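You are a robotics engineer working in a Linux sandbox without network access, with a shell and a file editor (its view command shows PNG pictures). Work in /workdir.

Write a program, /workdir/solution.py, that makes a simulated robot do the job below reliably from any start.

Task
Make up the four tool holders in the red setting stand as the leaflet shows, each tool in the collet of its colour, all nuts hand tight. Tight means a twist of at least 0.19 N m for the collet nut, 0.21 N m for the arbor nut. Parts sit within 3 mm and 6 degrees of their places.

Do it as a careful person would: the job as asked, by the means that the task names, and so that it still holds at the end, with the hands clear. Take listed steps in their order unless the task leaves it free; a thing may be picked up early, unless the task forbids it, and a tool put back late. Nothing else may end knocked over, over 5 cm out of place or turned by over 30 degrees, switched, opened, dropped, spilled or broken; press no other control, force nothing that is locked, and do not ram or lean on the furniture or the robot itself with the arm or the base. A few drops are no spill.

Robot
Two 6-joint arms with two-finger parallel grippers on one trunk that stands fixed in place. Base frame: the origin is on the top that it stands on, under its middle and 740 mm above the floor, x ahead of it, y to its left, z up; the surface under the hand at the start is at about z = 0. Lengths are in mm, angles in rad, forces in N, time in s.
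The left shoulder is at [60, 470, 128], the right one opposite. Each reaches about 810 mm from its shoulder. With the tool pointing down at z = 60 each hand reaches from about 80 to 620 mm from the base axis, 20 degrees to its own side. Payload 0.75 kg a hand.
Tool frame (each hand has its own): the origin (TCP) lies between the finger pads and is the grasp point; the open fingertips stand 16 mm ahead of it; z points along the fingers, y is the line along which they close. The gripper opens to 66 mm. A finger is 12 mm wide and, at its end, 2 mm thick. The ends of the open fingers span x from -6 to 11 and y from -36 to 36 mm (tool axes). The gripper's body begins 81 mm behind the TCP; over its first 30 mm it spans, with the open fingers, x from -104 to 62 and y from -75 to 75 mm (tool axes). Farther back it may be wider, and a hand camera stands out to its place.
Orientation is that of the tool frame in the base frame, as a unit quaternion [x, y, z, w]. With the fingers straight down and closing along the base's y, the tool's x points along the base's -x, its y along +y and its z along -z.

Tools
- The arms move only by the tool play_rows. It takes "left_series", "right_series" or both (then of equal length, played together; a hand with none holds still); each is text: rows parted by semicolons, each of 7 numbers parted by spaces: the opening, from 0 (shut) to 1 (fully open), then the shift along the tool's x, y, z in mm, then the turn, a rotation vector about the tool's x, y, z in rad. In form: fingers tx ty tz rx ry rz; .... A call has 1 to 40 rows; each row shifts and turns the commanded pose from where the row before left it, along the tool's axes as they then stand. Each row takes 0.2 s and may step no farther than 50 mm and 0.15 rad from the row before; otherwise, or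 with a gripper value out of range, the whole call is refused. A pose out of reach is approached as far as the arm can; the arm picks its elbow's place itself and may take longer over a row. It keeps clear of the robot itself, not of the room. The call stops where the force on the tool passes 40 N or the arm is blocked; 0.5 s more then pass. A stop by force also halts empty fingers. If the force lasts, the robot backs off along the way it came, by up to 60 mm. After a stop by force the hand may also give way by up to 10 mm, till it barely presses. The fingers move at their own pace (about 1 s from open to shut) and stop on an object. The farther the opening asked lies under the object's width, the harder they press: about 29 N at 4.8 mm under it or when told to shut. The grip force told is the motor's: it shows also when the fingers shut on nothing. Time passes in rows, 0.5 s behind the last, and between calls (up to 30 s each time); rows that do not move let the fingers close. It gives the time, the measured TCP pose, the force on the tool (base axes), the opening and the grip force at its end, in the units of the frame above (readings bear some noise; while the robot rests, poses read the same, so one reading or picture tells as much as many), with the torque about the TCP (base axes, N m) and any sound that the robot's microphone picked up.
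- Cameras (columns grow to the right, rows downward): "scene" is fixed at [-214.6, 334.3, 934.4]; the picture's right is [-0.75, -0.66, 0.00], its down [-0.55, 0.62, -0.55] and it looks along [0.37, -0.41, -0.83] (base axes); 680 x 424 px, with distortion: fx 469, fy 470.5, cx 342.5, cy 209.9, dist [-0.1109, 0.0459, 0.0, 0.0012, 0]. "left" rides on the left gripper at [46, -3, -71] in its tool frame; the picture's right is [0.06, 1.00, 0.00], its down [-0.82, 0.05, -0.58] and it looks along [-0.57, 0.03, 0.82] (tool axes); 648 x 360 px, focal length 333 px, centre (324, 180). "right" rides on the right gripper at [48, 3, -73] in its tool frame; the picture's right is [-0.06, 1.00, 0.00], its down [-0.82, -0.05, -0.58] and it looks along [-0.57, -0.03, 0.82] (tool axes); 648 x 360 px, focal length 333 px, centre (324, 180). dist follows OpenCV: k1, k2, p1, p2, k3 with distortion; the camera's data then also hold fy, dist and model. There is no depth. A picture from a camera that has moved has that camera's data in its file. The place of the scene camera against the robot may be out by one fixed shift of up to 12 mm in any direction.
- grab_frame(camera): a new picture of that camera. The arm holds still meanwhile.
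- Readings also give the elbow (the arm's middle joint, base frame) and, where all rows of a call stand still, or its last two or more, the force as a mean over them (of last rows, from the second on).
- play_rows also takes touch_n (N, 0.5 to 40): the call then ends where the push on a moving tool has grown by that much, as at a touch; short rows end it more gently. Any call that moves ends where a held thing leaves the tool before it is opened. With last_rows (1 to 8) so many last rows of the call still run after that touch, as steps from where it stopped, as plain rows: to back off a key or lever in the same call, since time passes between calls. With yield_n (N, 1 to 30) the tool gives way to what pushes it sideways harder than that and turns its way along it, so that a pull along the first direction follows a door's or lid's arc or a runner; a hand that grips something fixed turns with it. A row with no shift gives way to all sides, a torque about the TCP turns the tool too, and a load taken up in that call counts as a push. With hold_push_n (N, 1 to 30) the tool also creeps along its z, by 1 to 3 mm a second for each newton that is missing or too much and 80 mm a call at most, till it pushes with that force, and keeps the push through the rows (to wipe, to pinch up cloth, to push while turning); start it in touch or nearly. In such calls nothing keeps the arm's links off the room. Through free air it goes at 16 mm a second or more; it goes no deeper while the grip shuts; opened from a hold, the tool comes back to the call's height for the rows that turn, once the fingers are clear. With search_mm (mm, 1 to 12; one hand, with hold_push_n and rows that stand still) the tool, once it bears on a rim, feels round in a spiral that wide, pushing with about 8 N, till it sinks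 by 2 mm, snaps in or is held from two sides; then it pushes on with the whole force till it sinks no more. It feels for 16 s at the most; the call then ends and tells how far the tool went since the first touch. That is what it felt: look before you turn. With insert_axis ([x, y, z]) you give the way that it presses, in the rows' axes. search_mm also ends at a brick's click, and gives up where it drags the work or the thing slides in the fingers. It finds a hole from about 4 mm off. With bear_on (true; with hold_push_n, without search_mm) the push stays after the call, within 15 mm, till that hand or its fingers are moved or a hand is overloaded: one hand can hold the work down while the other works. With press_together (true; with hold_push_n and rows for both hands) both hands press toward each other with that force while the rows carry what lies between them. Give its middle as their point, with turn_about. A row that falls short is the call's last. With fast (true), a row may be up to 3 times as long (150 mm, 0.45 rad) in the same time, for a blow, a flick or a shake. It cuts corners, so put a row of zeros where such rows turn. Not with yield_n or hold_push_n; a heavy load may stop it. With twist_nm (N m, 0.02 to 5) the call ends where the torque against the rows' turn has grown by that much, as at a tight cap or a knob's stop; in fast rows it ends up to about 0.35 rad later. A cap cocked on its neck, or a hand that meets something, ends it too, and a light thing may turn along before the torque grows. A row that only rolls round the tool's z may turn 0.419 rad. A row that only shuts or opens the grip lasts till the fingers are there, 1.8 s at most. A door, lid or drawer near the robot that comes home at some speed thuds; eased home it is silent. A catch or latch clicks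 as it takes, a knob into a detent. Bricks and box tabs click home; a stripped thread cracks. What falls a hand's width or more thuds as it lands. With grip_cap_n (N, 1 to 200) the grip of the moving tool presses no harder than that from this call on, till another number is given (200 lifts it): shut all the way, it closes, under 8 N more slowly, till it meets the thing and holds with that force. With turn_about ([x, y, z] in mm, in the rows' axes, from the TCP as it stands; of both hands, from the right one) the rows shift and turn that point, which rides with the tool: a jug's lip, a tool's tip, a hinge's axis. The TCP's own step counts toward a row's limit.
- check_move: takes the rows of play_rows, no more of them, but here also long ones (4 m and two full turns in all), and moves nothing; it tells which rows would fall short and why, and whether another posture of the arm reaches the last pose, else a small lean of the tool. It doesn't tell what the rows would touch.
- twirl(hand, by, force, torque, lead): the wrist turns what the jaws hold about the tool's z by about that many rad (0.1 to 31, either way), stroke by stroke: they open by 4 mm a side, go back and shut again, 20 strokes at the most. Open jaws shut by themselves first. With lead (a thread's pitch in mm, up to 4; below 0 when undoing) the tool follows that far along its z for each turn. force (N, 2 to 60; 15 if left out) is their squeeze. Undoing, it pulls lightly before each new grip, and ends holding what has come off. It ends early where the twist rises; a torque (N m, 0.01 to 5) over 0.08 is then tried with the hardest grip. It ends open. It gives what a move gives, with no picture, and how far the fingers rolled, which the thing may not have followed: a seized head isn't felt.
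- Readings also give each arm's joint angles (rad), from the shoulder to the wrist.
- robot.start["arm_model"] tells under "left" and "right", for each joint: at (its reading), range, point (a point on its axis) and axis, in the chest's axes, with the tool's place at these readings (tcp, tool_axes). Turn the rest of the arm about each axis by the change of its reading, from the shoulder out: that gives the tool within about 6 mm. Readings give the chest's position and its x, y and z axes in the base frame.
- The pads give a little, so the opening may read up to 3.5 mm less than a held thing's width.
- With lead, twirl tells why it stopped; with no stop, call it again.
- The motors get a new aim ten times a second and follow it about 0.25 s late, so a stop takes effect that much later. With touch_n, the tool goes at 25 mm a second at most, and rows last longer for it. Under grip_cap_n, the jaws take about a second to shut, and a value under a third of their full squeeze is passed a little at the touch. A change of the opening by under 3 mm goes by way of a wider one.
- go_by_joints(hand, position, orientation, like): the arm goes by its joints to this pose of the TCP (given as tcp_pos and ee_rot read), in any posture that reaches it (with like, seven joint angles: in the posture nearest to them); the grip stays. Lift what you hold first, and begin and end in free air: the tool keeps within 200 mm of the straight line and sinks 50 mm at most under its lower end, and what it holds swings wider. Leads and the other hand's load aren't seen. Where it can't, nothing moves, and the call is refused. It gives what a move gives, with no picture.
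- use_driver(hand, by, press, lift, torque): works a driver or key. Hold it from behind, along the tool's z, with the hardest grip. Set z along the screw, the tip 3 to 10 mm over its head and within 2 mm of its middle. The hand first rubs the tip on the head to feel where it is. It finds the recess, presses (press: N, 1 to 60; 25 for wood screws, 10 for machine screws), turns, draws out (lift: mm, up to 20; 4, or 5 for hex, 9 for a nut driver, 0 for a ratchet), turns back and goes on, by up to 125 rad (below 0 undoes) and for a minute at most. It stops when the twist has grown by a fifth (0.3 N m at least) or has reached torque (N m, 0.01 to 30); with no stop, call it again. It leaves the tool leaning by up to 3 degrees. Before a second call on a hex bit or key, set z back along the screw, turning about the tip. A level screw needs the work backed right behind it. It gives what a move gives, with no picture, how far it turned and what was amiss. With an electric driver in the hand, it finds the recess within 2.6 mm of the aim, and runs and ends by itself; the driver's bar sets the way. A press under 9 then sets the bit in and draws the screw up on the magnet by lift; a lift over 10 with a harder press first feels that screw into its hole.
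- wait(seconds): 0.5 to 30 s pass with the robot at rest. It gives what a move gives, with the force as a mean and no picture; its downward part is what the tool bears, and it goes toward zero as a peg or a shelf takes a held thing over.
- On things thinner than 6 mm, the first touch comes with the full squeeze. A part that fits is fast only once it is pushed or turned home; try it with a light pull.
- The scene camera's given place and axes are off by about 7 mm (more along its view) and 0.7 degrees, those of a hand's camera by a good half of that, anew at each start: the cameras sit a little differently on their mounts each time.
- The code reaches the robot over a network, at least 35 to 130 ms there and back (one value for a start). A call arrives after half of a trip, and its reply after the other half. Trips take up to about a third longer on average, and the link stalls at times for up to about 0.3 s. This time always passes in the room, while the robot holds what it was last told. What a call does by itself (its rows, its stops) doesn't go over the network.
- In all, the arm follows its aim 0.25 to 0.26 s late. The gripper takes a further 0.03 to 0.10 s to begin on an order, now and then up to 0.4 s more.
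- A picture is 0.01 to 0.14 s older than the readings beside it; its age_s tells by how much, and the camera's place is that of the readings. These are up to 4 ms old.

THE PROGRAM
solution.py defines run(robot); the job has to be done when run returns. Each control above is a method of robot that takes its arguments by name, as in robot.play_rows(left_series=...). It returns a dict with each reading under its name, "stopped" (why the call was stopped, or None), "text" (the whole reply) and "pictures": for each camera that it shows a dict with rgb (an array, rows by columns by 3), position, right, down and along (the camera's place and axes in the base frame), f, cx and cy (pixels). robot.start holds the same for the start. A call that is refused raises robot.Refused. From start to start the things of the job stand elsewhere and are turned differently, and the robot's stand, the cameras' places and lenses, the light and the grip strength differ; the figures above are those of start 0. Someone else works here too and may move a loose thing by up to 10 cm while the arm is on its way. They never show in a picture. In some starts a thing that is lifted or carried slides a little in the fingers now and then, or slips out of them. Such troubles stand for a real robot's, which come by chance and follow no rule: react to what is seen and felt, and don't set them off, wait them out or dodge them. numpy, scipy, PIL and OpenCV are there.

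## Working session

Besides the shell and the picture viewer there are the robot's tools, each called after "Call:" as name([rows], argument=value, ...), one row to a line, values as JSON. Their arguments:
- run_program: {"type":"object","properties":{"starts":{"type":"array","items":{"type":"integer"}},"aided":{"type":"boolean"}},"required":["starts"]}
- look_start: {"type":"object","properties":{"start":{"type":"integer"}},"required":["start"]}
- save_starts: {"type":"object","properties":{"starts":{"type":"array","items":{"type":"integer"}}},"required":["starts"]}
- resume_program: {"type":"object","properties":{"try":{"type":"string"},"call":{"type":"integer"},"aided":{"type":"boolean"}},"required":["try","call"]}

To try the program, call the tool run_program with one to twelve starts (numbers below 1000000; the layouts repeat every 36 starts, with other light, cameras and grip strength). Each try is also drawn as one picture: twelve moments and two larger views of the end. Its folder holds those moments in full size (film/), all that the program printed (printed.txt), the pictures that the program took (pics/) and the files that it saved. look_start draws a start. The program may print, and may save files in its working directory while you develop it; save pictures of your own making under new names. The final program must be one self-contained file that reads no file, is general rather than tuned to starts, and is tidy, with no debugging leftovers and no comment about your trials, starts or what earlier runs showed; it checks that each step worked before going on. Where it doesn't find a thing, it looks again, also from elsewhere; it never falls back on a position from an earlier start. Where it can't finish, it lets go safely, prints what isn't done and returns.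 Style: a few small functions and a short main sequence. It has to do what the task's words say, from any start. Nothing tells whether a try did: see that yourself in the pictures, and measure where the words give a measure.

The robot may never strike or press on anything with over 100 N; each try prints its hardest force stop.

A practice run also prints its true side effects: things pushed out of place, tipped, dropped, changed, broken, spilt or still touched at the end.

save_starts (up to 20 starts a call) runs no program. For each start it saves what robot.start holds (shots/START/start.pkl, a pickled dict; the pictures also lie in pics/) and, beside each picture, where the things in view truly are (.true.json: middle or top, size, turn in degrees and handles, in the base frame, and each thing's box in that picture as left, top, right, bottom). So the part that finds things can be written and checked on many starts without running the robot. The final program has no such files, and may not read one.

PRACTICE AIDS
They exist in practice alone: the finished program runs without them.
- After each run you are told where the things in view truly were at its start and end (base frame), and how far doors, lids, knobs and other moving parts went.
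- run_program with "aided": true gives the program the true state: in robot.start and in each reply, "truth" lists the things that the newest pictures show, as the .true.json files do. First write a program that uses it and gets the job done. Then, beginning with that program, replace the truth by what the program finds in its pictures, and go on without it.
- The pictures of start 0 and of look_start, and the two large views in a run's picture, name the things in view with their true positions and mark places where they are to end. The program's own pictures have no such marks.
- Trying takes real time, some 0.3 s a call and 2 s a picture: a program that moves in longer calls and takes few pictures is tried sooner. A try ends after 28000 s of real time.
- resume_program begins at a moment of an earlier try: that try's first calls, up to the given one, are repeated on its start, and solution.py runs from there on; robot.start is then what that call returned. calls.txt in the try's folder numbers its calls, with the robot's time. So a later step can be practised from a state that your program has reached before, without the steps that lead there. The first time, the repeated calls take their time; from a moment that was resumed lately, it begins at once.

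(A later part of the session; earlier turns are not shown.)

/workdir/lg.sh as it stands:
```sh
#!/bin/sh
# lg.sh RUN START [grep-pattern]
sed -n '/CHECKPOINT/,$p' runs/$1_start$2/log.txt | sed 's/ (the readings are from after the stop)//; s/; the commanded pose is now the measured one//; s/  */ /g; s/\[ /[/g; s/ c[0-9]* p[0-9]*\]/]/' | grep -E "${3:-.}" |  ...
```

```bash
cd /workdir; python summ.py 033 | cut -c1-420; grep -H "out of reach" runs/033_*/log.txt | grep CALL | sed 's/approached as far as the arm can//; s/CALL play_rows \[\] stopped None//' | cut -c6-200
```

```text
033_start72 done 17 1456.6 c1507 p138  cpu 156 rss 377   {} tw [0.47, 0.64, 0.49, 0.5]
033_start73 done 17 1481.9 c1491 p153  cpu 149 rss 378   {'SEARCH': 1, 'the arbor was not where it had been': 1} tw [0.53, 0.62, 0.55, 0.46]
033_start74 done 17 1467.7 c1536 p161  cpu 147 rss 402 BAD ['TRUE arbor nut [250.0, -347.0, 89.0] yaw -90.0 tilt 0'] {'left the tool': 1, 'the right hand was stopped': 1, 'SEARCH': 1} tw [0.52, 0.52, 0.44, 0.5]
033_start75 done 17 1487.6 c1558 p159  cpu 127 rss 379   {'felt in': 2, 'not in': 1} tw [0.47, 0.48, 0.49, 0.46]
033_start76 done 17 1498.7 c1597 p153  cpu 147 rss 387   {'the right arm cannot reach': 1, 'left the tool': 1, 'the left hand was stopped': 1, 'SEARCH': 2, 'the fingers missed the blue collet': 1} tw [0.47, 0.55, 0.44, 0.46]
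033_start77 done 17 1525.6 c1630 p154  cpu 156 rss 391   {'SEARCH': 1} tw [0.46, 0.49, 0.66, 0.48]
033_start78 done 17 2890.3 c2537 p338  cpu 590 rss 384   {'left the tool': 2, 'the left arm was stopped on its way': 1, 'SEARCH': 24, 'the right arm was stopped on its way': 1} tw [0.61, 0.63, 0.61, 0.51]
033_start79 done 17 1671.8 c1558 p168  cpu 185 rss 391   {'SEARCH': 3, 'the arbor was not where it had been': 1, 'the fingers missed the chuck': 1, 'felt in': 1} tw [0.78, 0.53, 0.53, 0.47]
033_start80 done 17 1424.8 c1520 p158  cpu 159 rss 380   {'SEARCH': 2, 'the chuck was not where it had been': 1, 'left the tool': 1, 'the right hand was stopped': 1} tw [0.52, 0.59, 0.62, 0.49]
033_start81 done 17 1535.0 c1577 p169  cpu 170 rss 386   {'SEARCH': 3, 'the collet nut was not where it had been': 1, 'left the tool': 2, 'the right arm was stopped on its way': 2} tw [0.66, 0.56, 0.67, 0.46]
```

```bash
cd /workdir && ./lg.sh 033 78 "SEARCH|TROUBLE|found|gone|follow up|DONE|left the tool|SHOVE|PLAN" 150 | awk '{k=$3" "$4" "$5} {print}' | cut -c1-150 | head -150
```

```text
[213.9] PLAN chuck cost 4.8 take 2.5 from [129.25 223.86 22.44] to [238.77 39.05 99. ] [0. 0. 1.]
[263.6] DONE chuck 2
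[273.3] PLAN chuck cost 8.5 take 4.8 from [418.21 345.57 22.57] to [237.52 124.04 99. ] [0. 0. 1.]
[343.0] DONE chuck 1
[348.9] PLAN arbor cost 18.0 take 8.2 from [319.89 209.63 22.63] to [236.28 209.04 99. ] [0. 0. 1.]
[382.7] PLAN arbor cost 1.7 take 0.7 from [235.77 207.53 98.7 ] to [240.01 -45.94 99. ] [0. 0. 1.]
[435.4] DONE arbor 3
[443.4] PLAN chuck cost 26.6 take 17.2 from [299.07 293.74 23.18] to [236.28 209.04 99. ] [0. 0. 1.]
[462.5] CALL play_rows [] stopped stopped in row 21 (left hand): the held thing left the tool | F[0.0, -0.1, -1.4] T[-0.02, 0.05, -0.06] gap 0.0
[462.5] TROUBLE the left arm was stopped on its way
[466.5] SEARCH chuck
[476.6] follow up chuck 0.14 [260.8 352.61 90.01]
[493.5] follow up chuck 0.28 [427.57 223.82 22.47]
[504.2] found chuck 0.45 [428.74 240.44 23.04] [-0.1 -1. 0.01]
[516.9] SHOVE chuck left cost 10.4 [-82.88 -16.45 0. ] tool [414.88 300.43 46.15] [0.39 0. -0.92]
[535.9] SEARCH chuck
[543.7] follow up chuck 0.43 [426.92 222.94 22.27]
[554.9] found chuck 0.43 [429.18 240.4 22.71] [-0.1 -1. 0. ]
[564.6] SHOVE chuck left cost 7.1 [-73.1 -42.37 0. ] tool [404.86 287.27 47.44] [0.1 0. -1. ]
[589.5] SEARCH chuck
[598.1] follow up chuck 0.38 [427.25 222.81 23.04]
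[603.3] found chuck 0.38 [429.75 240.59 21.44] [-0.09 -1. -0.02]
[612.5] SHOVE chuck left cost 17.8 [-70.18 -47.05 0. ] tool [430.74 306.02 47.42] [0.39 0. -0.92]
[634.1] SEARCH chuck
[642.4] follow up chuck 0.36 [423.32 217.87 24.81]
[652.7] found chuck 0.47 [429.47 240.7 21.08] [-0.09 -1. 0. ]
[661.8] SHOVE chuck left cost 17.9 [-69.15 -48.57 0. ] tool [431.23 305.32 46.9 ] [0.39 0. -0.92]
[683.4] SEARCH chuck
[690.8] follow up chuck 0.38 [426.17 226.07 27.98]
[699.0] found chuck 0.40 [428.93 239.7 22.46] [-0.1 -1. 0. ]
[708.4] SHOVE chuck left cost 16.6 [-77.26 -34.21 0. ] tool [431.77 305.03 47.01] [0.39 0. -0.92]
[734.1] SEARCH chuck
[743.5] follow up chuck 0.51 [425.5 221.99 22.04]
[749.8] found chuck 0.42 [428.57 240.3 22.63] [-0.1 -1. 0.01]
[758.3] SHOVE chuck left cost 9.4 [-82.83 -16.69 0. ] tool [415.3 298.45 45.85] [0.39 0. -0.92]
[783.5] SEARCH chuck
[790.7] follow up chuck 0.51 [426. 222.67 21.41]
[800.4] found chuck 0.43 [428.37 240.42 23.34] [-0.09 -1. -0. ]
[810.8] SHOVE chuck left cost 8.0 [-79.64 -28.24 0. ] tool [411.76 295.51 48.26] [0.1 0. -1. ]
[835.8] SEARCH chuck
[844.7] follow up chuck 0.40 [427.62 223.25 22.56]
[855.3] found chuck 0.41 [429.09 240.36 22.33] [-0.1 -1. 0. ]
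[868.7] SHOVE chuck left cost 7.1 [-73.83 -41.1 0. ] tool [406.43 287.68 47.48] [0.1 0. -1. ]
[893.6] SEARCH chuck
[901.7] follow up chuck 0.37 [426.46 223.21 21.5 ]
[913.6] found chuck 0.45 [428.37 241.12 22.87] [-0.1 -1. 0. ]
[925.6] SHOVE chuck left cost 9.4 [-79.04 -29.86 0. ] tool [412.2 296.11 47.23] [-0. -0.1 -1. ]
[946.7] SEARCH chuck
[954.8] follow up chuck 0.47 [427.02 223.11 22.28]
[970.9] follow up chuck 0.14 [266.88 327.06 22.76]
[1009.9] follow up chuck 0.15 [340.38 396.24 39.07]
[1071.5] follow up chuck 0.18 [368.97 -300.21 50.23]
[1169.9] follow up chuck 0.09 [279.62 406.8 22.69]
[1187.6] SEARCH chuck
[1196.1] follow up chuck 0.44 [425.72 222.34 21.86]
[1203.2] found chuck 0.41 [429.21 241.03 22.16] [-0.1 -1. 0. ]
[1211.4] SHOVE chuck left cost 7.3 [-76.84 -35.15 0. ] tool [408.75 290.83 47.97] [0.1 0. -1. ]
[1235.9] SEARCH chuck
[1245.0] follow up chuck 0.40 [427.34 223.58 22.5 ]
[1255.8] found chuck 0.42 [429.09 240.76 22.17] [-0.1 -1. 0. ]
[1265.8] SHOVE chuck left cost 7.9 [-70.91 -45.96 0. ] tool [405.13 286. 47.27] [-0. -0.1 -1. ]
[1290.4] SEARCH chuck
[1297.1] follow up chuck 0.21 [422. 228.03 25.69]
[1308.8] found chuck 0.43 [429.73 240.41 22.17] [-0.09 -1. -0. ]
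[1315.1] SHOVE chuck left cost 7.2 [-76.64 -35.58 0. ] tool [407.86 290.38 47.25] [0.1 0. -1. ]
[1338.2] SEARCH chuck
[1349.2] follow up chuck 0.42 [427.53 222.62 22.5 ]
[1359.8] found chuck 0.44 [429.1 240.37 23.32] [-0.1 -0.99 -0.01]
[1371.5] SHOVE chuck left cost 7.7 [-74.27 -40.3 0. ] tool [405.04 288.58 47.77] [0.1 0. -1. ]
[1393.9] SEARCH chuck
[1400.9] follow up chuck 0.37 [426.47 226.84 27.71]
[1409.0] found chuck 0.39 [428.79 240.61 22.93] [-0.1 -1. 0.01]
[1417.1] SHOVE chuck left cost 6.8 [-74.84 -39.22 0. ] tool [406.16 288.68 47.59] [0.1 0. -1. ]
[1440.1] SEARCH chuck
[1448.5] follow up chuck 0.45 [426.59 224.32 21.19]
[1458.2] found chuck 0.43 [429.1 239.94 22.52] [-0.1 -1. 0. ]
[1473.2] SHOVE chuck left cost 6.6 [-60.09 -59.41 0. ] tool [402.37 272.83 47.77] [0.07 -0.07 -1. ]
[1498.0] SEARCH chuck
[1504.6] follow up chuck 0.48 [426.73 223.18 22.37]
[1511.7] found chuck 0.41 [428.54 241.55 23.15] [-0.11 -0.99 0.01]
[1519.8] SHOVE chuck left cost 15.3 [-80.55 -25.52 0. ] tool [430.61 304.67 46.62] [0.39 0. -0.92]
[1539.9] SEARCH chuck
[1549.0] follow up chuck 0.42 [426.93 223.79 21.2 ]
[1558.7] found chuck 0.42 [428.71 241. 23. ] [-0.09 -1. -0. ]
[1568.8] SHOVE chuck left cost 15.9 [-79.93 -27.4 0. ] tool [431.17 303.85 46.59] [0.39 0. -0.92]
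[1588.5] SEARCH chuck
[1596.3] follow up chuck 0.38 [426.23 225.81 27.47]
[1604.3] found chuck 0.39 [428.55 240.59 22.52] [-0.1 -1. 0.01]
[1611.8] SHOVE chuck left cost 7.2 [-76.65 -35.56 0. ] tool [408.41 290.9 47.63] [0.1 0. -1. ]
[1635.9] SEARCH chuck
[1645.4] follow up chuck 0.40 [427.07 222.99 22.22]
[1655.8] found chuck 0.41 [429.25 241.11 22.69] [-0.1 -1. 0. ]
[1666.9] SHOVE chuck left cost 7.6 [-78.38 -31.56 0. ] tool [410.12 294.75 47.72] [0.1 0. -1. ]
[1693.8] SEARCH chuck
[1701.8] follow up chuck 0.40 [427.18 223.5 22.41]
[1712.2] found chuck 0.40 [428.96 240.57 21.77] [-0.1 -0.99 0.01]
[1724.5] SHOVE chuck left cost 7.2 [-72.43 -43.52 0. ] tool [403.87 286.29 47.51] [0.1 0. -1. ]
[1751.3] SEARCH chuck
[1757.9] follow up chuck 0.41 [427.12 223.07 21.79]
[1767.6] found chuck 0.43 [428.67 240.07 22.97] [-0.1 -1. 0. ]
[1777.9] SHOVE chuck left cost 7.7 [-76.25 -36.41 0. ] tool [402.91 290.75 46.43] [0.39 0. -0.92]
[1799.7] SEARCH chuck
[1804.7] follow up chuck 0.45 [426.89 222.82 22.54]
[1814.7] found chuck 0.35 [429.05 241.36 23.05] [-0.1 -1. -0. ]
[1821.5] SHOVE chuck left cost 14.2 [-62.88 56.45 0. ] tool [433.4 167.68 46.9 ] [0.28 -0.28 -0.92]
[1848.7] found chuck 0.49 [405.41 267.91 21.44] [-0.84 -0.55 -0.01]
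[1858.0] PLAN chuck cost 5.7 take 3.7 from [404.98 267.28 22.21] to [236.28 209.04 99. ] [0. 0. 1.]
[1919.0] DONE chuck 0
[1922.2] PLAN yellow collet cost 0.1 take 0.1 from [342.63 -2.83 16.43] to [236.28 209.04 125. ] [0. 0. 1.]
[1951.6] DONE yellow collet 0
[1957.9] PLAN blue collet cost 2.4 take 0.8 from [212.68 -452.08 16.8 ] to [237.52 124.04 125. ] [0. 0. 1.]
[1992.4] DONE blue collet 1
[2000.1] PLAN green collet cost 0.8 take 0.8 from [522.37 -203.78 17.6 ] to [238.77 39.05 125. ] [0. 0. 1.]
[2029.7] DONE green collet 2
[2033.4] PLAN drill cost 5.6 take 2.3 from [432.22 -346.78 55.31] to [236.28 209.04 118. ] [0. 0. 1.]
[2077.0] DONE drill 0
[2081.4] PLAN reamer cost 3.5 take 1.5 from [434.58 -200.7 58.22] to [237.52 124.04 118. ] [0. 0. 1.]
[2117.4] DONE reamer 1
[2121.6] PLAN end mill cost 0.8 take 0.4 from [433.71 -274.42 49.4 ] to [238.77 39.05 118. ] [0. 0. 1.]
[2154.6] DONE end mill 2
[2159.7] PLAN collet nut cost 4.2 take 0.0 from [312.02 -273.31 34.93] to [120. 100. 0.] [0. 0. 1.]
[2205.6] PLAN collet nut cost 0.2 take 0.2 from [118.63 97.95 10.62] to [236.28 209.04 137. ] [0. 0. 1.]
[2333.2] DONE collet nut 0
[2340.9] PLAN collet nut cost 4.2 take 0.0 from [380.75 -327.36 35.35] to [120. 100. 0.] [0. 0. 1.]
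[2379.6] PLAN collet nut cost 0.2 take 0.2 from [120.21 98.27 10.97] to [237.52 124.04 137. ] [0. 0. 1.]
[2500.1] DONE collet nut 1
[2507.6] PLAN collet nut cost 2.0 take 0.0 from [318.52 -182.19 34.55] to [238.77 39.05 137. ] [0. 0. 1.]
[2627.6] DONE collet nut 2
[2631.2] PLAN spacer cost 0.0 take 0.0 from [231.94 -170.77 31.99] to [240.01 -45.94 118. ] [0. 0. 1.]
[2662.0] DONE spacer 3
[2664.8] PLAN brush cost 0.0 take 0.0 from [229.6 -240.38 30.63] to [240.01 -45.94 134. ] [0. 0. 1.]
[2692.3] DONE brush 3
[2695.2] PLAN washer cost 0.0 take 0.0 from [228.88 -313.52 28.05] to [240.01 -45.94 148. ] [0. 0. 1.]
[2706.4] CALL play_rows [] stopped stopped in row 9 (right hand): the held thing left the tool | F[3.5, 2.7, 0.9] T[0.12, 0.13, -0.03] gap 0.1
[2706.4] TROUBLE the right arm was stopped on its way
[2711.7] SEARCH washer
[2714.2] follow up washer 0.73 [261.95 -241.48 31.96]
[2722.3] found washer 0.72 [262.23 -242.22 27. ] [-0. 0. 1.]
[2726.4] PLAN washer cost 0.1 take 0.0 from [262.07 -242.43 28.07] to [240.01 -45.94 148. ] [0. 0. 1.]
[2753.2] DONE washer 3
[2756.9] PLAN arbor nut cost 0.1 take 0.0 from [227.35 -371.89 30.83] to [240.01 -45.94 165. ] [0. 0. 1.]
[2885.9] DONE arbor nut 3
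```

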